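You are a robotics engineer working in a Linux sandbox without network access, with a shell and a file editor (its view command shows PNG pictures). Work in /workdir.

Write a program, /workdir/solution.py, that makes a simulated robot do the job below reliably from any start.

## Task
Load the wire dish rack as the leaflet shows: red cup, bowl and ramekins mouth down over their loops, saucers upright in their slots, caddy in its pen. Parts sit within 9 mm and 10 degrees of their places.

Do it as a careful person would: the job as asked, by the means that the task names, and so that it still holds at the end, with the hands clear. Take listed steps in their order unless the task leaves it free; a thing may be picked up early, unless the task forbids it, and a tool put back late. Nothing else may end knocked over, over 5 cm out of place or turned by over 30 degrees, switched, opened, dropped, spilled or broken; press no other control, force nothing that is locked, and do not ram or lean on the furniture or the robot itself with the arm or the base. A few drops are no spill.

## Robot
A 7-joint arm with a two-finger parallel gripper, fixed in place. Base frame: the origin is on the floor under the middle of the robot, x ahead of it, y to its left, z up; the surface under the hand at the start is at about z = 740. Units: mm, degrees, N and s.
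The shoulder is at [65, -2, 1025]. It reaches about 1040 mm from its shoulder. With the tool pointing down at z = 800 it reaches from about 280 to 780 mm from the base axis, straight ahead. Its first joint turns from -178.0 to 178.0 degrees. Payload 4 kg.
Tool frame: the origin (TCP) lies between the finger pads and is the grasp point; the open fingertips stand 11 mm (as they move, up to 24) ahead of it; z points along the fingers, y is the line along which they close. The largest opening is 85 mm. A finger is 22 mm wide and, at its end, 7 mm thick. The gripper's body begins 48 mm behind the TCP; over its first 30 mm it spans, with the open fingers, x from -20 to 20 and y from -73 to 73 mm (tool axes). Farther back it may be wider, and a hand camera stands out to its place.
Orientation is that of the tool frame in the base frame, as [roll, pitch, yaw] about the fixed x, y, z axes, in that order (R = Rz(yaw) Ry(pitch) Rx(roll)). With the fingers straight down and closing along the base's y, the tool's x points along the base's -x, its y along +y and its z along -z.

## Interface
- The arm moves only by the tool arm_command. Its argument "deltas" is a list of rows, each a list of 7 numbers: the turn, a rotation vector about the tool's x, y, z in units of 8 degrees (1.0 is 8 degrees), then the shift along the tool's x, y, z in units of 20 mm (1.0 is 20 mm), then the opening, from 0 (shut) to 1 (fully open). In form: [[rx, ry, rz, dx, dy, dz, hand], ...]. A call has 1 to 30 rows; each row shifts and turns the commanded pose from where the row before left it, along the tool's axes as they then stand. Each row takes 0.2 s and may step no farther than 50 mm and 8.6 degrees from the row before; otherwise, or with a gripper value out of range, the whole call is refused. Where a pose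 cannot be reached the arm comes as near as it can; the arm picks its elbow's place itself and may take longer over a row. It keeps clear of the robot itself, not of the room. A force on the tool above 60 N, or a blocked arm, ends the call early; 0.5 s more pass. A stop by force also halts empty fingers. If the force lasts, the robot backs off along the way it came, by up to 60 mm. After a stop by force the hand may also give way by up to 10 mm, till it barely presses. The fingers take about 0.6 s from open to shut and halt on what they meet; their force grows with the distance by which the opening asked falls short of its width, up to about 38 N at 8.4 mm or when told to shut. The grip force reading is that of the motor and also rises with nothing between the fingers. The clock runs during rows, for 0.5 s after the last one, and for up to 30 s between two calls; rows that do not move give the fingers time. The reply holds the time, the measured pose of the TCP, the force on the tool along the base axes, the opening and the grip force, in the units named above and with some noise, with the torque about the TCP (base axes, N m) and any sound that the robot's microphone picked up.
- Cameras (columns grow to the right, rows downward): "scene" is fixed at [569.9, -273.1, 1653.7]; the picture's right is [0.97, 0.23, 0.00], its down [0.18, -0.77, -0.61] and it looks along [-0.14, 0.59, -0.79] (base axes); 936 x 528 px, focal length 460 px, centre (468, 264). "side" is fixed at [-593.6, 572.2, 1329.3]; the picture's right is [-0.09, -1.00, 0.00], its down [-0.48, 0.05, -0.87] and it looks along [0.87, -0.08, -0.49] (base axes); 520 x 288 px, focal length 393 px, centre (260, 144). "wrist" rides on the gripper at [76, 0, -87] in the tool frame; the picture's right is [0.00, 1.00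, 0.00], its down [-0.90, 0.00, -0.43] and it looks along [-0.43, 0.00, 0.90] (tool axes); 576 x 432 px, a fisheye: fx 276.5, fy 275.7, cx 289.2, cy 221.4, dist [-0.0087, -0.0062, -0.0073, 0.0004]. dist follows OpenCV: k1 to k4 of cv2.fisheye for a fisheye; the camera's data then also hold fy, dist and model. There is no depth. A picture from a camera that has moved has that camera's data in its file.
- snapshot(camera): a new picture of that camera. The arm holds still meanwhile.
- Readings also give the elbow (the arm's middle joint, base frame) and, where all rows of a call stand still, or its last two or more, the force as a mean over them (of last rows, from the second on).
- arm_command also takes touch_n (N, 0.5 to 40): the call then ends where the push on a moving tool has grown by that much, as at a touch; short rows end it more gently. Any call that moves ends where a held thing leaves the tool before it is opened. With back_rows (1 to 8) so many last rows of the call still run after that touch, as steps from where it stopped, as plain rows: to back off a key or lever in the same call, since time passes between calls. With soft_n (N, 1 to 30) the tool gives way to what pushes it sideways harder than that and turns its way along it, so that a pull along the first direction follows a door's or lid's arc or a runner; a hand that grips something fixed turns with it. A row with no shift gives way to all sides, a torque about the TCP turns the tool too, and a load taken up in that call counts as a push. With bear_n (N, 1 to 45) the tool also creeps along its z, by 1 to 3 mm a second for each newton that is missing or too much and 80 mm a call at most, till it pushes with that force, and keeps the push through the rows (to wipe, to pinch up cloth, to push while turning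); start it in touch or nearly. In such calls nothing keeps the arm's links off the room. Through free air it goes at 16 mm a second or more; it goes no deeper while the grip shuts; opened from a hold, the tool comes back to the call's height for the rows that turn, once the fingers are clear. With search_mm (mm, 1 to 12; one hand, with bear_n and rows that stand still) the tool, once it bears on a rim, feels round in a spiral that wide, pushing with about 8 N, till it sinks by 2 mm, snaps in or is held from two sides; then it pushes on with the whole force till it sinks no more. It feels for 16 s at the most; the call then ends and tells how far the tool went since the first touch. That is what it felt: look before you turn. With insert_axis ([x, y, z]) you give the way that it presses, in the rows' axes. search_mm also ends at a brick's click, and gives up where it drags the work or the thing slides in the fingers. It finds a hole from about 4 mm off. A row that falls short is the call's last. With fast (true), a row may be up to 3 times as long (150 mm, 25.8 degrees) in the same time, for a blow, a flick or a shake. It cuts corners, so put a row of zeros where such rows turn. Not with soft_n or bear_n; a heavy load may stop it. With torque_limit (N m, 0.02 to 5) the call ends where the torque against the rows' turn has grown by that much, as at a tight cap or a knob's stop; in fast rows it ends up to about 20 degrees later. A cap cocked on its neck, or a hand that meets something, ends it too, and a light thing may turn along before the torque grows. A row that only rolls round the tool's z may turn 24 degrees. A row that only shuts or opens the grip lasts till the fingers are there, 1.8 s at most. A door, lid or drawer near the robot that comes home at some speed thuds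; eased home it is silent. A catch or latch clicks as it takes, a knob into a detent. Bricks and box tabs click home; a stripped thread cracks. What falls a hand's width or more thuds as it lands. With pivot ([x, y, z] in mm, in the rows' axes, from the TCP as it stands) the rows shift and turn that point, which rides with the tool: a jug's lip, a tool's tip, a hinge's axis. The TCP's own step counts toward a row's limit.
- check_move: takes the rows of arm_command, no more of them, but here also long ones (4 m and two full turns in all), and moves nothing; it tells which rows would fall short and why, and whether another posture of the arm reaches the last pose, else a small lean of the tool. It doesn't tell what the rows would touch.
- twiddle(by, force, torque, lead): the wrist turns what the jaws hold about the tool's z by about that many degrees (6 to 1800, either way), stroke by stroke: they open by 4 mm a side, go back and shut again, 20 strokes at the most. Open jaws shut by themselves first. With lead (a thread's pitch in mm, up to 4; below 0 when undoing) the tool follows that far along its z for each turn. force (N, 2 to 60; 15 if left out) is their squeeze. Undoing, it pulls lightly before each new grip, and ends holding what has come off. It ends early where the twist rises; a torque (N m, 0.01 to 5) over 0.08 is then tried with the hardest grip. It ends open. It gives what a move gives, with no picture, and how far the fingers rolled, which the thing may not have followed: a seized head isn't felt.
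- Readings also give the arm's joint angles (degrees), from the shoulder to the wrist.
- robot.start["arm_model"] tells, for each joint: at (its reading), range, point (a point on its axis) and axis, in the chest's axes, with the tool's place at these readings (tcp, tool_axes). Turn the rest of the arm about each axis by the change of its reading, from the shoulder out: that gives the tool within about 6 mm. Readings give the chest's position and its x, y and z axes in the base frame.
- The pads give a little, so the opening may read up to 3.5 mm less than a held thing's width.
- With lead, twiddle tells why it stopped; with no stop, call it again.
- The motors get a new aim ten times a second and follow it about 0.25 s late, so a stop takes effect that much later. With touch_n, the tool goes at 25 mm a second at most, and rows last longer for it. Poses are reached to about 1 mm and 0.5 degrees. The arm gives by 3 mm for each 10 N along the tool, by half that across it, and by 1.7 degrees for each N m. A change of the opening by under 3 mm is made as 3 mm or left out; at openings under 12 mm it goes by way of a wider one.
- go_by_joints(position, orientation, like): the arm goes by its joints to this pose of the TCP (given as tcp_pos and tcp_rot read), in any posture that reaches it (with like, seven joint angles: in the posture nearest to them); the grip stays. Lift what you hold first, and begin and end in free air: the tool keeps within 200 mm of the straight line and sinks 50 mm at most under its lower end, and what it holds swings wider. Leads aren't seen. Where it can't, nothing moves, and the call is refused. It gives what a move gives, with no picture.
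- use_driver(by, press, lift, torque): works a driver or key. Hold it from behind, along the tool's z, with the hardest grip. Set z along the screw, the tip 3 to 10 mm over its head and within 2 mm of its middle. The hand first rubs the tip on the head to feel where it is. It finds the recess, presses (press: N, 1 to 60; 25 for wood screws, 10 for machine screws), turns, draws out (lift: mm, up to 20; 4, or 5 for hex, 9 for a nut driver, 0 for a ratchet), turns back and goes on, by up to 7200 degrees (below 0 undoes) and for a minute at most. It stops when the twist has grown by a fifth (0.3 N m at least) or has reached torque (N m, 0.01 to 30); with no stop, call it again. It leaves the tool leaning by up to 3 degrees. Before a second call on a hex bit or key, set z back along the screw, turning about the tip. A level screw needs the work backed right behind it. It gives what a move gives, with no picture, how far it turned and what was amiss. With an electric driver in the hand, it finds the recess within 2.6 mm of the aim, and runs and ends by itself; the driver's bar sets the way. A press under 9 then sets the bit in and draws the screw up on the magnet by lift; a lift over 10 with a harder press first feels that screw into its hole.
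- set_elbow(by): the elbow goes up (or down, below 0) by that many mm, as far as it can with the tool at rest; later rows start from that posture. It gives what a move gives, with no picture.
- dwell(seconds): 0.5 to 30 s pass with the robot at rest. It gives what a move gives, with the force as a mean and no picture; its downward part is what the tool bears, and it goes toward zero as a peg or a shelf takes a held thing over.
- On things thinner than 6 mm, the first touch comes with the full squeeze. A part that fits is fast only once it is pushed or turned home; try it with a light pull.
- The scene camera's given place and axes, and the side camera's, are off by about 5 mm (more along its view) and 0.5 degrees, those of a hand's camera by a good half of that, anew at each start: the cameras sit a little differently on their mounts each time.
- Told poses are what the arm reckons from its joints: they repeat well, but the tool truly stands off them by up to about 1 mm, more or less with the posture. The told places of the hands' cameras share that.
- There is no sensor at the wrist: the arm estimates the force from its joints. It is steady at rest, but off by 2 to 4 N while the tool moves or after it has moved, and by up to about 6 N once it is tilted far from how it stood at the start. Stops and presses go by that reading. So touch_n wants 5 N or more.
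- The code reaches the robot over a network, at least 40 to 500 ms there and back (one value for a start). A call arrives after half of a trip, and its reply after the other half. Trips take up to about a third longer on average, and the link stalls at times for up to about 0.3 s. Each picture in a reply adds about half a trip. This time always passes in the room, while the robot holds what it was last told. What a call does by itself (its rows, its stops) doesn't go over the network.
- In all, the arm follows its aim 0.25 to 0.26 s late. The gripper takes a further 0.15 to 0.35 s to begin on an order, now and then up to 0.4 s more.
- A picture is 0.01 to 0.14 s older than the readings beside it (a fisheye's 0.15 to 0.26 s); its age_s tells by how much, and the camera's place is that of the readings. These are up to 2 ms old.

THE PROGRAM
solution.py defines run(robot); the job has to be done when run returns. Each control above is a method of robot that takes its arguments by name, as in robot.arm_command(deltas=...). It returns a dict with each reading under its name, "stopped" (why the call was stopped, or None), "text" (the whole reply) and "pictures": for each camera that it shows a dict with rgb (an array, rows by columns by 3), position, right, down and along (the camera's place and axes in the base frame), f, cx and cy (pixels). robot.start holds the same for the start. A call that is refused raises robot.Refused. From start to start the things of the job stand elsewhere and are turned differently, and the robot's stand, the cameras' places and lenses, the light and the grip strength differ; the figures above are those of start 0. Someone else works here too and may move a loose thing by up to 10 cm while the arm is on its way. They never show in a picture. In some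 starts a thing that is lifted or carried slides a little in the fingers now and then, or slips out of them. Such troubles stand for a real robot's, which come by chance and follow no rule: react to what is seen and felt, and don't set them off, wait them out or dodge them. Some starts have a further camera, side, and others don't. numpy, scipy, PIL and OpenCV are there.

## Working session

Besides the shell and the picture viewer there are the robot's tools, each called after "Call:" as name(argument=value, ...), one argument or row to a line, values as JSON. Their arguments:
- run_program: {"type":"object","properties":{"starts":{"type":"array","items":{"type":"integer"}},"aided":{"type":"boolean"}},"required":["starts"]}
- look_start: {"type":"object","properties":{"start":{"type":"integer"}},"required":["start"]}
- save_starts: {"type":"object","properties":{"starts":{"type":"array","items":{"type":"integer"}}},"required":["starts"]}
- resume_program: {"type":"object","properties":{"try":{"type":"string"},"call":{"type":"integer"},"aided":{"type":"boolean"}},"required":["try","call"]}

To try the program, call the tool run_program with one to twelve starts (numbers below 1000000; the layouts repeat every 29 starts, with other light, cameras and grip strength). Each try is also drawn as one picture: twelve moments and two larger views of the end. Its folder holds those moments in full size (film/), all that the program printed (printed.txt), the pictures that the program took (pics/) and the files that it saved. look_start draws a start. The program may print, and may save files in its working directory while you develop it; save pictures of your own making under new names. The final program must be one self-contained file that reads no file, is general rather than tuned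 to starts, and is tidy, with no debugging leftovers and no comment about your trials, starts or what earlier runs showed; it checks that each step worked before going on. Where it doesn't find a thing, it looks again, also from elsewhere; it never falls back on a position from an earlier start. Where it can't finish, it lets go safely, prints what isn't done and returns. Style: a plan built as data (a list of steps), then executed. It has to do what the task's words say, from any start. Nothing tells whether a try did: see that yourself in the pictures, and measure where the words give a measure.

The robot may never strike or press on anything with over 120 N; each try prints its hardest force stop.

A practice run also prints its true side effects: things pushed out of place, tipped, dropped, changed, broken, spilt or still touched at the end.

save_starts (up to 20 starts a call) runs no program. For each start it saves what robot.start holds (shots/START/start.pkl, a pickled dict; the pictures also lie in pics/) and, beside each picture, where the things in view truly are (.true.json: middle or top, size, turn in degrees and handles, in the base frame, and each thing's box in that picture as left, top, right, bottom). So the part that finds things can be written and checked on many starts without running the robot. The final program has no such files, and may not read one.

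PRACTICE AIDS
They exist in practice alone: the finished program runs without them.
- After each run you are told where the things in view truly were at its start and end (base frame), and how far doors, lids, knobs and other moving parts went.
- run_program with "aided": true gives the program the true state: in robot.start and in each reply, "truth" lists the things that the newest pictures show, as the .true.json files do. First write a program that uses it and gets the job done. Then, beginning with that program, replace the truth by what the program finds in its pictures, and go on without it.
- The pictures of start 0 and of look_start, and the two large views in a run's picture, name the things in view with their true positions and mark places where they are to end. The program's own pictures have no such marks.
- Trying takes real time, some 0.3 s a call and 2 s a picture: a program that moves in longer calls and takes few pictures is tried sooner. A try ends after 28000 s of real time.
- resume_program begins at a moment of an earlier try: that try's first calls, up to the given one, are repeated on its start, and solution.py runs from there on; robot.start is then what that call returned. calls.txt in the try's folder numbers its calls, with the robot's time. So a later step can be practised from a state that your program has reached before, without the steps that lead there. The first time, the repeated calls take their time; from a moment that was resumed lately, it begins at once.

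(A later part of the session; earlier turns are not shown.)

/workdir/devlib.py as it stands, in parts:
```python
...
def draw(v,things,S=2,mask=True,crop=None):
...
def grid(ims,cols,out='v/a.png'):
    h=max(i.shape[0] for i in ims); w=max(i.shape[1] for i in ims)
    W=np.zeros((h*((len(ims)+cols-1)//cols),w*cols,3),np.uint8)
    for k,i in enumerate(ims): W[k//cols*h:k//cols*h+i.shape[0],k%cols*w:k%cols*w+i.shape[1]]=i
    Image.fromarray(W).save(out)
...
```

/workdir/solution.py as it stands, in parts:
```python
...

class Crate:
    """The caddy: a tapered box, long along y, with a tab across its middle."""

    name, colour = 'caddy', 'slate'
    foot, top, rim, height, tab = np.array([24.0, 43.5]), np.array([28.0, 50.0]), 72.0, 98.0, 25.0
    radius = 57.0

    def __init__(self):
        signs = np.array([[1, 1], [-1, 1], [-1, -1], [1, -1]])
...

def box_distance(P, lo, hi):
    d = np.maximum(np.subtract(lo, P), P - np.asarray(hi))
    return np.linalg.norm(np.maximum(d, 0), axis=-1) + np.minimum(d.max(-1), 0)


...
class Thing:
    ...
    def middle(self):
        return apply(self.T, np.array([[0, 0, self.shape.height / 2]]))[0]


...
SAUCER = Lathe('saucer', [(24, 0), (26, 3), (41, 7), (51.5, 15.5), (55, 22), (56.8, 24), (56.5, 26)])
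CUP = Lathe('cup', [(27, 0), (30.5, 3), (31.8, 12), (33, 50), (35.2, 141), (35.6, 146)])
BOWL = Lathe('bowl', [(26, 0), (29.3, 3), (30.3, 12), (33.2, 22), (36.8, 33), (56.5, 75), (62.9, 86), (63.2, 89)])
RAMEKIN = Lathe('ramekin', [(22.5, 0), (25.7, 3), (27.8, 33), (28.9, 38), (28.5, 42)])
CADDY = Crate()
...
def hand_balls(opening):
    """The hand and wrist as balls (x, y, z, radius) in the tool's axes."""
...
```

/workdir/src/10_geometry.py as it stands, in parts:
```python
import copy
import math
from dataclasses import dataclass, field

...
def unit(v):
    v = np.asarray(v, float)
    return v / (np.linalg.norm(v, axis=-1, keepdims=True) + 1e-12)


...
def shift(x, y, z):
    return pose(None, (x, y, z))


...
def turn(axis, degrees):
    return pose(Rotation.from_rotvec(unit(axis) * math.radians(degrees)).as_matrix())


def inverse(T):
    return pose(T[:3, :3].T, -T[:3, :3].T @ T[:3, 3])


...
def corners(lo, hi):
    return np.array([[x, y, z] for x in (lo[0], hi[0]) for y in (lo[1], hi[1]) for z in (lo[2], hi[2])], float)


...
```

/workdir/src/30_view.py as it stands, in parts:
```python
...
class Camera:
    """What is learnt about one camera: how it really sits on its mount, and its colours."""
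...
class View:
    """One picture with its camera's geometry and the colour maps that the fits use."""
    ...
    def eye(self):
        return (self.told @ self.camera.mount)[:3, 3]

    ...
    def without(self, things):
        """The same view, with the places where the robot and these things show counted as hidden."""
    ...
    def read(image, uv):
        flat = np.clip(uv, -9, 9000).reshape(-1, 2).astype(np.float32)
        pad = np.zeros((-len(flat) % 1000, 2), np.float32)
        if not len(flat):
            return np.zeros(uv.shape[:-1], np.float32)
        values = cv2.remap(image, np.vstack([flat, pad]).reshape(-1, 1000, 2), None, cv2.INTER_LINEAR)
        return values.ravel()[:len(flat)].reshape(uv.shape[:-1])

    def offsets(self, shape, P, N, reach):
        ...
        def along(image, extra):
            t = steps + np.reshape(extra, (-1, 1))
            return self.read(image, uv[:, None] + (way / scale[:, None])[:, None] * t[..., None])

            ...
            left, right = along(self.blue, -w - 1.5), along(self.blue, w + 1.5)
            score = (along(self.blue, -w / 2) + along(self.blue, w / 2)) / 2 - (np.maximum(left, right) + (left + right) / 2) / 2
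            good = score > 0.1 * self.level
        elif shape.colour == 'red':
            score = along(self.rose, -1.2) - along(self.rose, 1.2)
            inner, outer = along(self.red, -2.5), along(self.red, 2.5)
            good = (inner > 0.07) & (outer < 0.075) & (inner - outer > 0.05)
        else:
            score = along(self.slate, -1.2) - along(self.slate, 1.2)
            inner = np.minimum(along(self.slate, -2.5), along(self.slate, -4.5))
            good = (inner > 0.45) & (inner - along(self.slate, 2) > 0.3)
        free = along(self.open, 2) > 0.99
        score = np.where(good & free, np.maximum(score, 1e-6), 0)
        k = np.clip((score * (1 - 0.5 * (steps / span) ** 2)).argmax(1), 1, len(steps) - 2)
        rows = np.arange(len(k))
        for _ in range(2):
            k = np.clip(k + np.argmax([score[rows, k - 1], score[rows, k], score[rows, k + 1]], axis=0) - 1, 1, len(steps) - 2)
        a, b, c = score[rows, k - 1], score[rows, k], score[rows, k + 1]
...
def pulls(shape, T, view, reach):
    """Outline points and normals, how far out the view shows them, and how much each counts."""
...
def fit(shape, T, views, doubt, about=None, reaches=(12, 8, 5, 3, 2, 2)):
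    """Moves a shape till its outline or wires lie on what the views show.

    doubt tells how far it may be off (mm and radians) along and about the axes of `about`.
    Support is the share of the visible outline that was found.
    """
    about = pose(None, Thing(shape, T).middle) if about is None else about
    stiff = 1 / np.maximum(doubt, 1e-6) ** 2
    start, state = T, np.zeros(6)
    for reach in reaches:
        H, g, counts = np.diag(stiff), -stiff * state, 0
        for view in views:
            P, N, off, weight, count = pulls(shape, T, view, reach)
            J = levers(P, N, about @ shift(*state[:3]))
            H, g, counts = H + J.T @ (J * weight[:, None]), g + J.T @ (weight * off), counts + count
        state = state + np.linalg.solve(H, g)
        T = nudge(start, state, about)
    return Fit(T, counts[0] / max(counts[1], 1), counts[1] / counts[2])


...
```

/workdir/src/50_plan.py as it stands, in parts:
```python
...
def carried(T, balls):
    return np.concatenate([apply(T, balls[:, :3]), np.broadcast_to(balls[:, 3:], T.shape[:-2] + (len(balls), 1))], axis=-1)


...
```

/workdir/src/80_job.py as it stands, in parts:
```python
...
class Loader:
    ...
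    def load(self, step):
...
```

```bash
cd /workdir; cut -c1-200 runs/007_start12/log.txt | grep -v "^  File\|^    "; echo; grep -A60 "load caddy" runs/007_start5/log.txt | cut -c1-200| grep -v "^  File\|^    ";  grep -A60 "load caddy" runs/007_start0/log.txt | cut -c1-200| grep -v "^  File\|^    "
```

```text
[0 0s] survey
[2 15s]    reach cost 1.6 site [ 320.5 -409.5 1120. ] q [-58.  24.   0.  62.  -0.  94.  96.] dq 1 cpu 0.0
[4 17s]    reach cost 0.2 site [ 488.8 -177.4 1120. ] q [-23.  21.   0.  67.  -0.  92.  93.] dq 2 cpu 0.0
[6 20s]    reach cost 0.2 site [ 508.5  108.6 1120. ] q [13. 21.  0. 68. -0. 92. 89.] dq 1 cpu 0.0
[8 22s]    reach cost 0.2 site [ 373.7  361.6 1120. ] q [49. 23.  0. 64. -0. 93. 85.] dq 2 cpu 0.0
[13 31s]    reach cost 0.4 site [ 453.2 -177.1  880. ] q [-24.  28.   0. 104.  -0.  49.  93.] dq 0 cpu 0.0
[16 38s]    reach cost 0.5 site [ 453.2 -177.1  960. ] q [-24.  21.   0.  97.  -0.  62.   3.] dq 2 cpu 0.0
[19 44s]    reach cost 0.6 site [ 453.2 -177.1  880. ] q [-24.  28.   0. 104.  -0.  49. -87.] dq 1 cpu 0.0
[20 44s] load first saucer
[20 44s] pick saucer first saucer
[20 44s] approach saucer first saucer
[21 51s]    fingers (17,) -> 16.3 cpu 0.0
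[23 59s]    reach cost 1.0 site [ 366.2 -468.   739.7] q [-87.  23.   0. 115. -60.  44.  25.] dq 1 cpu 0.3
[24 59s]       follow saucer sup 1.00 vis 1.00 d 0.4 0.0 err [-1.1  0.1 -0.5] tilt 0/0
[26 61s]       follow saucer sup 0.99 vis 0.89 d 1.5 0.0 err [-0.  -0.9 -0.8] tilt 0/0
[28 64s]       follow saucer sup 0.97 vis 0.82 d 0.9 0.0 err [ 0.6 -0.3 -1. ] tilt 0/0
[29 66s]    fingers (0,) -> 3.7 cpu 0.0
[30 66s]       measure_grip saucer sup 1.00 vis 0.63 d 1.2 0.6 err [-0.2 -0.6 -0.1] tilt 1/1
[32 67s]       measure_grip saucer sup 0.98 vis 0.43 d 0.4 0.0 err [ 0.1 -0.6 -0.6] tilt 0/1
[32 67s] seat first saucer 
[36 78s]    reach cost 0.9 site [ 503.9 -242.8  809.2] q [  4.  31.   0. 104.  58.  64. -39.] dq 1 cpu 0.2
[37 78s]       measure_grip saucer sup 1.00 vis 0.64 d 2.6 0.7 err [ 0.3 -1.2 -2.3] tilt 89/89
[37 78s]       follow_rack rack sup 0.90 vis 0.43 d 1.5 0.1 err [-0.2  1.7  0.2] tilt 0/0
[37 78s]       follow_rack rack sup 0.83 vis 0.50 d 0.1 0.0 err [-0.2  1.8  0.2] tilt 0/0
[39 82s] lower 
[41 83s]       measure_grip saucer sup 0.73 vis 0.63 d 2.4 1.7 err [-0.4  0.1  0.3] tilt 92/91
[44 86s]       measure_grip saucer sup 0.74 vis 0.62 d 1.1 1.0 err [ 0.3 -0.4  0.5] tilt 90/89
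[44 86s] release 
[45 88s]    fingers (9.7, 17) -> 16.8 cpu 0.0
[48 90s]       seat saucer sup 0.79 vis 1.00 d 4.3 2.1 err [-0.7 -2.4  0.3] tilt 88/86
[48 90s] load second saucer
[48 90s] pick saucer second saucer
[48 90s] approach saucer second saucer
[49 91s]    fingers (17,) -> 16.8 cpu 0.0
[51 98s]    reach cost 0.6 site [ 536.1 -497.2  739.6] q [-72.  51.   0.  60. -42.  74.  14.] dq 2 cpu 0.3
[52 98s]       follow saucer sup 1.00 vis 1.00 d 0.7 0.0 err [-1.4  0.4 -0.7] tilt 0/0
[54 100s]       follow saucer sup 0.99 vis 0.89 d 2.1 0.0 err [ 0.6  0.5 -1.1] tilt 0/0
[56 103s]       follow saucer sup 0.92 vis 0.82 d 0.5 0.0 err [ 0.8  0.9 -0.9] tilt 0/0
[57 104s]    fingers (0,) -> 4.4 cpu 0.0
[58 104s]       measure_grip saucer sup 0.98 vis 0.64 d 0.8 0.2 err [ 0.3 -0.  -0.3] tilt 0/0
[60 106s]       measure_grip saucer sup 1.00 vis 0.63 d 0.3 0.1 err [ 0.7 -0.5 -0.7] tilt 0/0
[60 106s] seat second saucer 
[64 115s]    reach cost 0.6 site [ 503.8 -176.3  809.2] q [ 12.  32.   0. 102.  53.  70. -42.] dq 0 cpu 0.2
[65 115s]       measure_grip saucer sup 1.00 vis 0.42 d 1.4 0.7 err [ 0.3  0.2 -1.3] tilt 90/89
[65 115s]       follow_rack rack sup 0.95 vis 0.47 d 1.3 0.0 err [-1.2  0.9  0.1] tilt 0/0
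[65 115s]       follow_rack rack sup 0.90 vis 0.52 d 0.2 0.0 err [-1.2  0.8  0. ] tilt 0/0
[67 119s] lower 
[69 120s]       measure_grip saucer sup 0.73 vis 0.47 d 1.3 1.1 err [0.1 0.6 0.1] tilt 91/90
[72 123s]       measure_grip saucer sup 0.82 vis 0.50 d 1.7 1.6 err [-0.2  1.   1.4] tilt 92/89
[72 123s] release 
[73 125s]    fingers (10.4, 17) -> 16.8 cpu 0.0
[76 128s]       seat saucer sup 0.79 vis 0.78 d 3.8 2.6 err [-0.   0.2  0. ] tilt 89/87
[76 128s] load caddy
[76 128s] pick caddy caddy
[76 128s] approach caddy caddy
[77 129s]    fingers (30,) -> 29.9 cpu 0.0
[78 133s]    reach cost 0.6 site [418.8 330.1 740.1] q [ 42.  29.   0.  87.  -0.  63. -25.] dq 1 cpu 0.1
[79 133s]       follow caddy sup 0.75 vis 1.00 d 2.0 0.1 err [-2.8  0.1  0.4] tilt 0/0
[81 134s]       follow caddy sup 0.73 vis 0.92 d 1.4 0.6 err [-1.5 -0.1  0.5] tilt 0/0
[83 137s]       follow caddy sup 0.67 vis 0.83 d 0.6 0.8 err [-1.3  0.2  1. ] tilt 0/0
[84 139s]    fingers (0,) -> 3.9 cpu 0.0
[85 139s]       measure_grip caddy sup 0.93 vis 0.76 d 0.7 4.3 err [-1.   0.5  1.1] tilt 4/0
[87 140s]       measure_grip caddy sup 0.93 vis 0.76 d 0.4 1.1 err [-2.   0.3  1.5] tilt 3/0
[87 140s] seat caddy 
[90 148s]    reach cost 0.5 site [ 504.4 -312.6  752. ] q [-37.  38.   0.  72.  -3.  71. -51.] dq 1 cpu 0.1
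[91 148s]       measure_grip caddy sup 0.92 vis 0.76 d 0.9 0.8 err [0.5 0.9 1.3] tilt 1/3
[91 148s]       follow_rack rack sup 0.95 vis 0.36 d 1.6 0.5 err [-2.3 -0.3  0.1] tilt 0/0
[91 148s]       follow_rack rack sup 0.79 vis 0.30 d 0.3 0.0 err [-2.4 -0.   0.1] tilt 0/0
[93 152s] lower 
[95 152s]       measure_grip caddy sup 0.61 vis 0.76 d 3.0 2.6 err [ 0.9 -2.4  1.3] tilt 2/3
[95 152s]       measure_grip caddy sup 0.38 vis 0.75 d 5.8 1.4 err [-0.3 14.1  4.9] tilt 24/3
[95 152s]       measure_grip caddy sup 0.46 vis 0.75 d 9.7 12.0 err [-0.4  1.2 -0.7] tilt 1/3
[95 152s]       measure_grip caddy sup 0.53 vis 0.77 d 5.2 4.6 err [ 0.3 -4.1 -0.5] tilt 5/3
[95 152s]       measure_grip caddy sup 0.43 vis 0.86 d 1.8 2.9 err [  0.6 -10.3   1.1] tilt 15/3
[95 152s]       measure_grip caddy sup 0.20 vis 0.89 d 2.8 10.5 err [  0.5 -16.3   3.3] tilt 15/3
[95 152s]       measure_grip caddy sup 0.38 vis 0.75 d 9.9 0.5 err [ 0.3 13.4  4.3] tilt 24/3
[95 152s]       measure_grip caddy sup 0.61 vis 0.76 d 14.2 8.1 err [-0.3 -2.7 -1.5] tilt 4/3
[95 152s]       measure_grip caddy sup 0.56 vis 0.76 d 9.0 2.9 err [-0.3 -4.9 -1.8] tilt 3/3
[95 152s]       measure_grip caddy sup 0.41 vis 0.86 d 7.0 3.9 err [ 1.  -9.2 -1. ] tilt 16/3
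[95 152s]       measure_grip caddy sup 0.41 vis 0.89 d 5.5 17.5 err [  0.7 -14.8  -0.9] tilt 8/3
[98 156s]       measure_grip caddy sup 0.68 vis 0.76 d 2.1 1.3 err [ 1.9 -2.4  3.4] tilt 1/0
[98 156s]       measure_grip caddy sup 0.75 vis 0.75 d 17.8 29.6 err [1.5 0.2 3.4] tilt 5/0
[98 156s]       measure_grip caddy sup 0.74 vis 0.76 d 9.2 14.8 err [ 1.9 -1.1  3.3] tilt 3/0
[98 156s]       measure_grip caddy sup 0.68 vis 0.76 d 3.3 1.6 err [ 1.9 -4.2  3.4] tilt 1/0
[98 156s]       measure_grip caddy sup 0.56 vis 0.86 d 2.5 5.2 err [  2.1 -12.9   4.3] tilt 7/0
[98 156s]       measure_grip caddy sup 0.33 vis 0.88 d 3.2 15.1 err [  0.8 -17.5   5.9] tilt 11/0
[98 156s]       measure_grip caddy sup 0.73 vis 0.75 d 20.1 28.9 err [ 1.7 -0.2  3.3] tilt 4/0
[98 156s]       measure_grip caddy sup 0.68 vis 0.76 d 15.5 12.6 err [ 1.9 -2.7  3.3] tilt 1/0
[98 156s]       measure_grip caddy sup 0.68 vis 0.76 d 12.1 1.8 err [ 1.9 -4.4  3.4] tilt 1/0
[98 156s]       measure_grip caddy sup 0.55 vis 0.81 d 10.8 2.3 err [  2.  -10.8   3.9] tilt 10/0
[98 156s]       measure_grip caddy sup 0.60 vis 0.89 d 7.1 24.2 err [  2.  -17.4   3.5] tilt 1/0
[98 156s] release 
[99 158s]    fingers (9.9, 30) -> 29.9 cpu 0.0
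[102 160s]       seat caddy sup 0.51 vis 1.00 d 8.6 3.6 err [ 4.2 -0.8 11.5] tilt 8/0
[102 160s] pick caddy caddy
[102 160s] approach caddy caddy
[103 161s]    fingers (30,) -> 29.9 cpu 0.0
[104 163s]    reach cost 0.1 site [ 509.7 -319.3  764. ] q [-31.  32.   0.  84.   7.  59. -59.] dq 2 cpu 0.0
[105 163s]       follow caddy sup 0.43 vis 1.00 d 1.6 1.2 err [ 4.6  0.7 11.5] tilt 8/0
[105 163s] !! approach Trouble('the caddy is not where it was')
[105 163s] Traceback (most recent call last):
<run_path>.Trouble: the caddy is not where it was

[105 163s] mount [-0.8 -0.9  3. ] rack [ 449.6 -181.   740.1] -88.76385089706493
[105 163s] end bowl [-458.5  189.6   44. ] [ 0. -0. 57.]
[105 163s] end cup [-283.8  209.2   72.7] [ 0. -0. 57.]
[105 163s] end saucer [53.5 52.6 67.2] [-57.    0.6   1.6]
[105 163s] end saucer [-13.1  52.7  67.9] [-57.    0.2   0.6]
[105 163s] end ramekin [-272.1  -19.6   20.8] [ 0. -0. 57.]
[105 163s] end ramekin [-405.   -72.1   20.9] [ 0. -0. 57.]
[105 163s] end caddy [133.   55.8  72.4] [-7.6 -1.6 56.5]

[76 119s] load caddy
[76 119s] pick caddy caddy
[76 119s] approach caddy caddy
[77 120s]    fingers (30,) -> 29.9 cpu 0.0
[78 123s]    reach cost 0.6 site [419.8 231.3 740.2] q [ 33.  22.   0.  99.  -0.  58. -41.] dq 1 cpu 0.1
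[79 123s]       follow caddy sup 0.71 vis 1.00 d 1.0 0.5 err [-0.8  1.   0.4] tilt 0/0
[81 124s]       follow caddy sup 0.77 vis 0.91 d 1.2 0.3 err [0.3 0.9 0.8] tilt 0/0
[83 128s]       follow caddy sup 0.74 vis 0.83 d 1.3 1.5 err [-0.9  0.8  1. ] tilt 0/0
[85 130s]    fingers (0,) -> 4.0 cpu 0.0
[86 130s]       measure_grip caddy sup 0.86 vis 0.77 d 1.6 3.7 err [-1.4  1.7  2.2] tilt 4/0
[88 132s]       measure_grip caddy sup 0.91 vis 0.76 d 0.4 0.6 err [-1.3  0.9  2.1] tilt 4/0
[88 132s] seat caddy 
[92 140s]    reach cost 0.5 site [ 508.  -401.3  752.3] q [-44.  46.   0.  56.  -4.  79. -50.] dq 2 cpu 0.1
[93 140s]       measure_grip caddy sup 0.67 vis 0.75 d 2.7 4.8 err [0.2 1.1 4.5] tilt 4/4
[93 140s]       measure_grip caddy sup 0.30 vis 0.73 d 10.9 13.4 err [ 1.1 10.4  6.1] tilt 12/4
[93 140s]       measure_grip caddy sup 0.60 vis 0.76 d 5.8 8.6 err [1.6 5.7 4.8] tilt 21/4
[93 140s]       measure_grip caddy sup 0.70 vis 0.75 d 4.0 5.0 err [-0.2  0.8  5.7] tilt 4/4
[93 140s]       measure_grip caddy sup 0.38 vis 0.83 d 2.2 11.7 err [-1.3 -6.6  3.1] tilt 24/4
[93 140s]       measure_grip caddy sup 0.37 vis 0.89 d 1.2 6.6 err [ -1.1 -17.    5.9] tilt 19/4
[93 140s]       measure_grip caddy sup 0.50 vis 0.76 d 16.1 7.1 err [2.2 6.5 3.9] tilt 18/4
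[93 140s]       measure_grip caddy sup 0.45 vis 0.77 d 13.2 8.6 err [1.9 0.9 1.2] tilt 18/4
[93 140s]       measure_grip caddy sup 0.67 vis 0.75 d 12.2 4.9 err [0.2 1.1 4.4] tilt 4/4
[93 140s]       measure_grip caddy sup 0.43 vis 0.85 d 7.4 10.7 err [-1.1 -6.4 -0.3] tilt 23/4
[93 140s]       measure_grip caddy sup 0.40 vis 0.87 d 5.5 6.9 err [ -1.1 -11.8  -2.5] tilt 32/4
[93 140s]       follow_rack rack sup 0.98 vis 0.36 d 3.0 0.2 err [ 0.1 -0.4  0.4] tilt 0/0
[93 140s]       follow_rack rack sup 0.91 vis 0.30 d 0.4 0.1 err [0.3 0.  0.5] tilt 0/0
[95 145s]    STOP arm_command stopped in row 13: the force on the tool changed by as much as was asked; the commanded pose now lies on the r [] F [2.0, -0.1, -1.8] w 4.0
[95 145s] !! seat Trouble("stopped in row 13: the force on the tool changed by as much as was asked; the commanded pose now lies on the row's line, as far along as the tool got")
[95 145s] Traceback (most recent call last):
<run_path>.Trouble: stopped in row 13: the force on the tool changed by as much as was asked; the commanded pose now lies on the row's line, as far along as the tool got

[95 145s] mount [-0.1 -0.4  0.1] rack [ 466.3 -267.   740.5] -94.58399933552894
[95 145s] end bowl [-540.8  210.5   44.2] [ 0. -0. 57.]
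[95 145s] end cup [-365.7  127.8   72.5] [ 0. -0. 57.]
[95 145s] end saucer [-13.4  51.7  67.4] [-57.   -0.7   0.5]
[95 145s] end saucer [51.8 52.3 67.8] [-57.   -0.8   0.3]
[95 145s] end ramekin [-244.6  -92.4   20.7] [ 0. -0. 57.]
[95 145s] end ramekin [-371.8  -76.7   20.1] [ 0. -0. 57.]
[95 145s] end caddy [131.5  51.1 154.2] [-3.9  1.4 56.9]
[76 132s] load caddy
[76 132s] pick caddy caddy
[76 132s] approach caddy caddy
[77 134s]    fingers (30,) -> 29.7 cpu 0.0
[78 136s]    reach cost 1.0 site [-29.3 626.7 740.1] q [ 89.  52. -24.  48.  19.  83. -57.] dq 2 cpu 0.0
[79 136s]       follow caddy sup 0.67 vis 1.00 d 1.7 2.0 err [ 1.1 -2.2  0.3] tilt 0/0
[81 138s]       follow caddy sup 0.74 vis 0.91 d 0.6 0.6 err [ 1.  -1.7  0.5] tilt 0/0
[83 141s]       follow caddy sup 0.70 vis 0.82 d 0.5 0.9 err [ 1.  -1.5  1. ] tilt 0/0
[84 143s]    fingers (0,) -> 3.9 cpu 0.0
[85 143s]       measure_grip caddy sup 0.90 vis 0.76 d 1.3 4.3 err [ 0.4 -2.6  1.5] tilt 4/0
[86 145s]    STOP arm_command stopped in row 4: the held thing left the tool; the commanded pose is now the measured one [] F [-1.8, 0.5, -1.4] w 0.0
[86 145s] !! pick Trouble('stopped in row 4: the held thing left the tool; the commanded pose is now the measured one')
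[86 145s] Traceback (most recent call last):
<run_path>.Trouble: stopped in row 4: the held thing left the tool; the commanded pose is now the measured one

[86 145s] mount [-3.1 -0.4  4.5] rack [370.  301.7 740.5] -51.42558718348839
[86 145s] end bowl [-492.5  158.3   43.9] [ 0. -0. 57.]
[86 145s] end cup [-310.   102.6   72.5] [ 0. -0. 57.]
[86 145s] end saucer [53.  52.8 68.2] [-57.   -0.3   1.1]
[86 145s] end saucer [-12.1  53.8  69.2] [-57.   -0.2   0.8]
[86 145s] end ramekin [-278.9  -47.1   20.4] [ 0. -0. 57.]
[86 145s] end ramekin [-387.8  -99.    20.4] [ 0. -0. 57.]
[86 145s] end caddy [-500.9 -109.    50. ] [ 0.7 -4.2 56.8]
```

View /workdir/runs/007_start12/film.png

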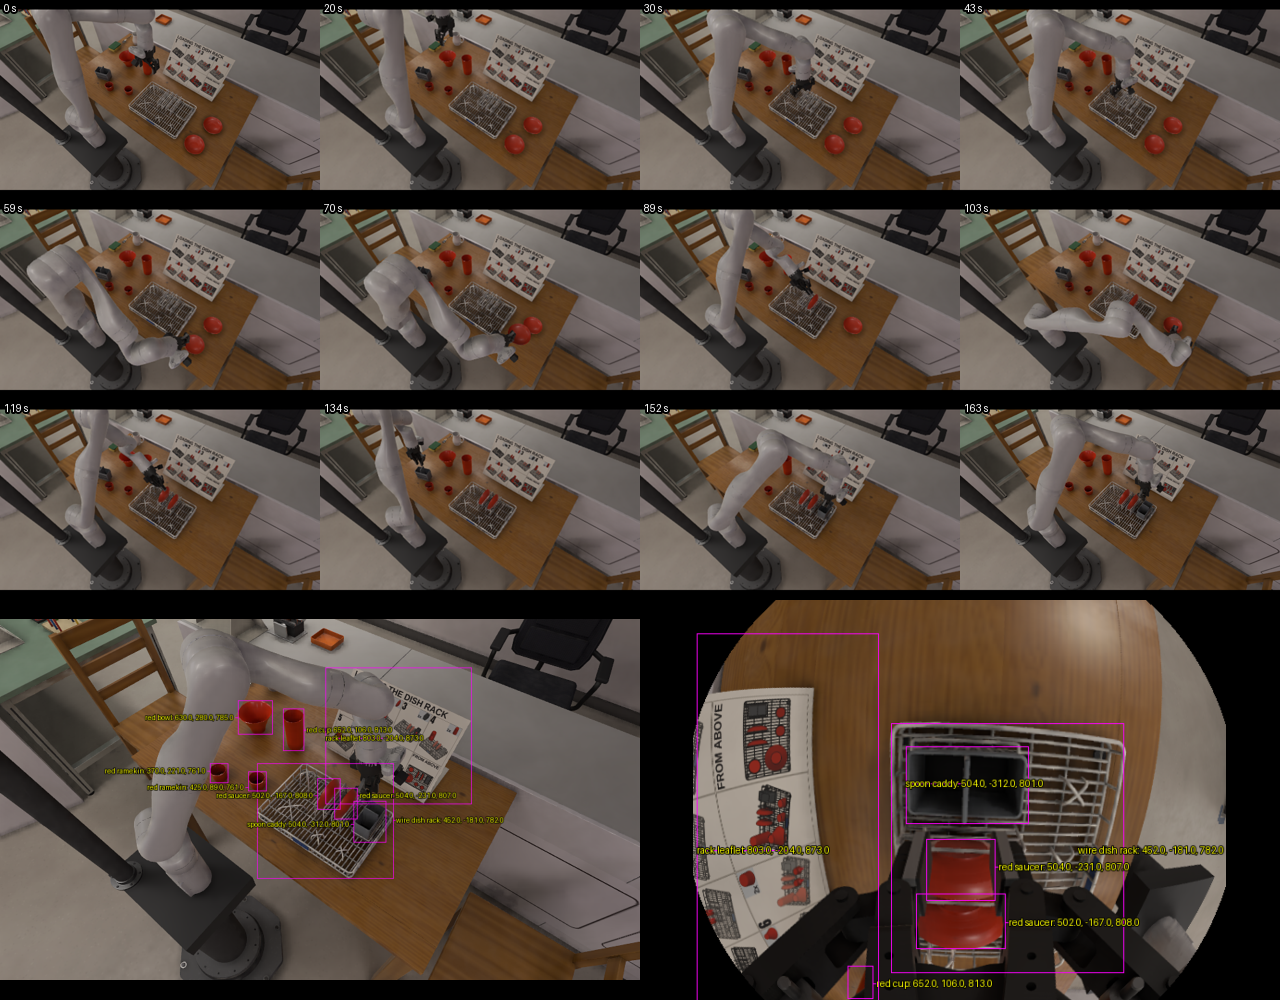

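```bash
cd /workdir && cat >> devlib.py <<'EOF'
SH={s.name:s for s in (CUP,BOWL,RAMEKIN,SAUCER,CADDY)}
def rec(run,n):
    r=pickle.load(open(f'/workdir/runs/{run}/rec{n:03d}.pkl','rb'))
    cam=Camera(); cam.mount=r['mount']; cam.tones=r['tones']; cam.slack=1
    v=View(r['pic'],cam,carried(r['T'],hand_balls(np.clip(r['opening'],0,85))))
    r['view']=v; r['things']=[Thing(SH[k],T) for k,T in r['parts']]
    if r['held'] is not None: r['things'][r['held']].T=r['T']@inverse(r['grip'])
    return r
def true_caddy(r):
    t=[t for t in r['truth'] if 'caddy' in t['name']][0]
    return shift(*t['centre'])@turn(Z,t['yaw'])@shift(0,0,-49)
EOF
cat > t5.py <<'EOF'
from devlib import *
ims=[]
for run,n in (('007_start12',81),('007_start12',85),('007_start12',98),('007_start12',102),('007_start5',93),('007_start0',85)):
    r=rec(run,n); v=r['view']
    im=draw(v,[(CADDY,true_caddy(r))],2,False,(130,20,450,360))
    ims.append(np.clip((im/255.)**.7*255,0,255).astype(np.uint8))
grid(ims,3)
EOF
python t5.py
```

```text
(no output)
```

View /workdir/v/a.png

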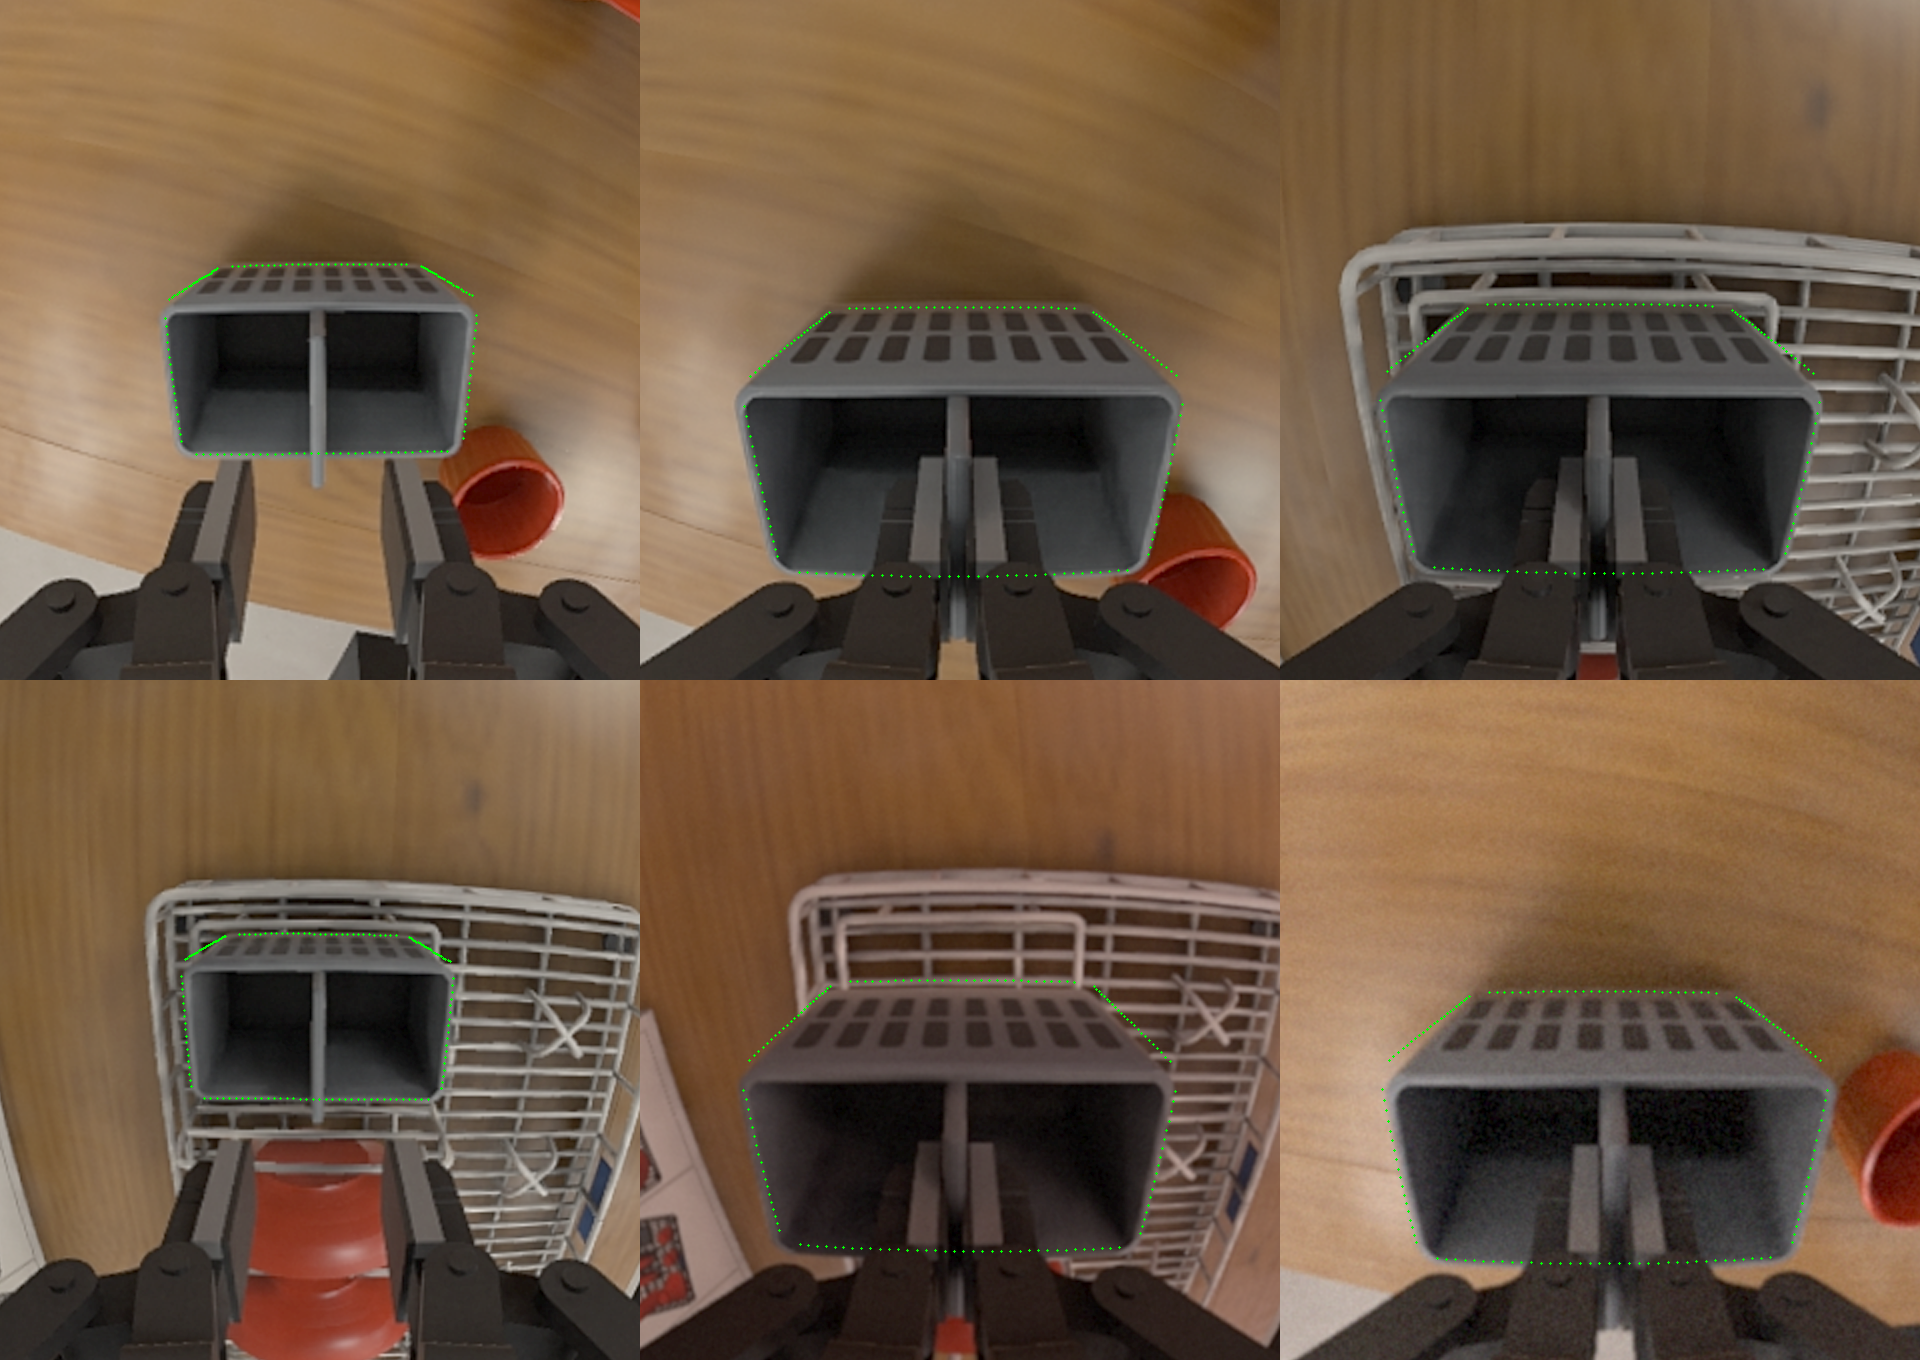

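```bash
cd /workdir && python - <<'EOF'
s=open('src/20_shapes.py').read()
a=s.index('class Crate'); b=s.index('def box_distance')
s=s[:a]+'''def rounded_box(half, radius, z):
    """The corners of a level outline that is a rectangle with rounded corners."""
    t = np.radians([90 * k + a for k in range(4) for a in (0, 30, 60, 90)])
    signs = np.repeat([[1, 1], [-1, 1], [-1, -1], [1, -1]], 4, axis=0)
    return np.c_[signs * np.subtract(half, radius) + radius * np.c_[np.cos(t), np.sin(t)], np.full(16, z)]


def dotted(a, b):
    return np.linspace(a, b, 2 * max(1, round(math.dist(a, b) / 2.5)) + 1)[1::2]


class Mouth:
    """The inner edge of the caddy's rim, which shows as the border of a dark patch."""

    colour = 'dark'

    def __init__(self, outline):
        rows = np.array([[*p, *unit(np.cross(b - a, Z))] for a, b in zip(outline, np.roll(outline, -1, axis=0))
                         for p in dotted(a, b) if abs(p[1]) > 7])
        self.points, self.normals = rows[:, :3], rows[:, 3:]

    def contour(self, eye):
        return self.points, unit(np.cross(self.points - eye, np.cross(self.normals, Z)))


class Crate:
    """The caddy: a tapered box, long along y, with a tab across its middle."""

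    name, colour = 'caddy', 'slate'
    rim, height, tab, radius = 74.0, 98.0, 25.0, 57.0

    def __init__(self, d=(24, 43.5, 28, 50, 74, 6, 25.5, 47.5, 74, 1)):
        low, high = rounded_box(d[:2], d[5], d[9]), rounded_box(d[2:4], d[5], d[4])
        sides = unit(np.cross(np.roll(low, -1, axis=0) - low, high - low))
        edges = []
        for k in range(len(low)):
            for a, b, normals in ((low[k - 1], low[k], (-Z, sides[k - 1])), (high[k - 1], high[k], (Z, sides[k - 1])),
                                  (low[k], high[k], (sides[k - 1], sides[k]))):
                edges += [[*p, *normals[0], *normals[1]] for p in dotted(a, b)]
        self.edges = np.array(edges)
        self.aspects = (self, Mouth(rounded_box(d[6:8], 4, d[8])))
        self.hull = np.vstack([low, high, self.edges[::9, :3], corners((-self.tab, -2, 90), (self.tab, 2, self.height))])
        self.core = np.array([[x, y, z] for x in (-20, 20) for y in (-40, -14, 14, 40) for z in (6, 36, 66)], float)

    def distance(self, P):
        return np.minimum(box_distance(P, (-28, -50, 0), (28, 50, self.rim)),
                          box_distance(P, (-self.tab, -2, 0), (self.tab, 2, self.height)))

    def contour(self, eye):
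        P, A, B = self.edges[:, :3], self.edges[:, 3:6], self.edges[:, 6:]
        a, b = ((eye - P) * A).sum(1), ((eye - P) * B).sum(1)
        return P[a * b < 0], unit(A * abs(b)[:, None] + B * abs(a)[:, None])[a * b < 0]


'''+s[b:]
open('src/20_shapes.py','w').write(s)
s=open('src/30_view.py').read()
s=s.replace('''        else:
            score = along(self.slate, -1.2)''','''        elif shape.colour == 'dark':
            inner, outer = along(self.blue, -1.5), along(self.blue, 1.5)
            score = (outer - inner) / (outer + inner + 0.2 * self.level)
            good = (score > 0.04) & (inner < 0.55 * self.level) & (outer < 0.95 * self.level)
        else:
            score = along(self.slate, -1.2)''')
s=s.replace('''        for view in views:
            P, N, off, weight, count = pulls(shape, T, view, reach)
''','''        for view, aspect in itertools.product(views, getattr(shape, 'aspects', [shape])):
            P, N, off, weight, count = pulls(aspect, T, view, reach)
''')
open('src/30_view.py','w').write(s)
s=open('src/10_geometry.py').read()
open('src/10_geometry.py','w').write(s.replace("import copy\n","import copy\nimport itertools\n"))
EOF
cat > t6.py <<'EOF'
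from devlib import *
sets=[[rec(run,n) for n in ns] for run,ns in (('007_start12',(79,81,83,85)),('007_start5',(79,81,83,86)),('007_start0',(79,81,83,85)))]
Ts=[true_caddy(s[0]) for s in sets]
V=[[r['view'].without([t for t in r['things'] if t.shape is not CADDY]) for r in s] for s in sets]
d=np.array((24, 43.5, 28, 50, 74, 6, 25.5, 47.5, 74, 1.))
print('normal check',Crate(d).aspects[1].contour(np.array([0,0,300.]))[1][:2],Crate(d).aspects[1].points[:2])
def cost(d,Ts,reach=3):
    c=Crate(d); tot=0;n=0
    for T,vs in zip(Ts,V):
        for v in vs:
            for a in c.aspects:
                P,N,off,w,cnt=pulls(a,T,v,reach); ok=w>0
                tot+=np.minimum(off[ok]**2,1.5).sum(); n+=ok.sum()
    return tot/n
from scipy.optimize import minimize
for it in range(3):
    c=Crate(d); Ts=[fit(c,T,vs,[2,2,.2,0,0,.03],reaches=(3,2,2)).T for T,vs in zip(Ts,V)]
    for step in (1,.5,.25):
        for k in range(10):
            cs=[cost(d+np.eye(10)[k]*s*step,Ts) for s in (-1,0,1)]
            d=d+np.eye(10)[k]*step*(np.argmin(cs)-1)
    print(d,cost(d,Ts),[T[:3,3]-true_caddy(s[0])[:3,3] for T,s in zip(Ts,sets)])
c=Crate(d)
ims=[draw(sets[i][k]['view'],[(a,Ts[i]) for a in c.aspects],2,False,(130,100,450,360)) for i,k in ((0,1),(0,3),(1,1),(1,3),(2,1),(2,3))]
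grid(ims,3)
EOF
time python t6.py
```

```text
normal check [[-0.95 -0.26 -0.16]
 [-0.69 -0.69 -0.22]] [[25.23 44.5  74.  ]
 [24.23 46.23 74.  ]]
[25.   45.25 28.25 50.   74.75  6.   26.5  45.75 73.    1.  ] 0.5701129376455493 [array([ 0.64,  0.85, -0.06]), array([0.96, 0.74, 0.09]), array([ 1.25, -0.15,  0.19])]
[25.   47.   28.25 49.5  75.5   6.   26.5  45.25 73.25  1.25] 0.43553890886575514 [array([ 0.18,  0.88, -0.21]), array([1.04, 0.99, 0.16]), array([ 1.82, -0.17,  0.24])]
[25.   47.   28.25 49.5  75.5   6.   26.25 45.   73.    1.  ] 0.4058279439282477 [array([-0.01,  0.81, -0.36]), array([1.18, 0.89, 0.26]), array([ 2.17, -0.24,  0.21])]
real	0m7.067s
user	0m7.117s
sys	0m0.115s
```

```bash
cd /workdir && sed -i 's/unit(np.cross(self.points - eye, np.cross(self.normals, Z)))/unit(np.cross(np.cross(self.normals, Z), self.points - eye))/' src/20_shapes.py && sed -i 's/for it in range(3)/for it in range(6)/' t6.py && python t6.py
```

```text
normal check [[0.95 0.26 0.16]
 [0.69 0.69 0.22]] [[25.23 44.5  74.  ]
 [24.23 46.23 74.  ]]
[25.75 45.25 28.25 50.5  73.    5.   25.   47.25 74.5  -0.5 ] 0.4782046580393896 [array([-0.68,  0.74,  0.13]), array([-0.01,  1.16,  0.05]), array([ 0.42, -0.82, -0.01])]
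[25.75 46.75 28.   50.25 74.    5.   25.   47.25 74.5  -0.25] 0.37052284913974093 [array([-0.97,  1.05,  0.21]), array([0.03, 1.3 , 0.1 ]), array([ 0.89, -0.89,  0.02])]
[25.75 47.   28.   50.25 74.25  5.   25.   47.25 74.5  -0.5 ] 0.35843604345375296 [array([-1.04,  1.24,  0.3 ]), array([0.1 , 1.29, 0.11]), array([ 1.04, -0.93,  0.03])]
[25.75 47.25 28.   50.25 74.25  5.   25.   47.25 74.5  -0.25] 0.3586659665965695 [array([-1.09,  1.31,  0.36]), array([0.1 , 1.3 , 0.08]), array([ 1.06, -0.95,  0.01])]
[25.75 47.25 28.   50.25 74.5   5.   25.   47.25 74.5  -0.25] 0.35838614881801795 [array([-1.09,  1.34,  0.4 ]), array([0.09, 1.31, 0.06]), array([ 1.05, -0.96, -0.02])]
[25.75 47.   28.   50.25 74.5   5.   25.   47.25 74.5  -0.25] 0.35910252757560623 [array([-1.1 ,  1.35,  0.4 ]), array([0.08, 1.32, 0.01]), array([ 1.04, -0.96, -0.08])]
```

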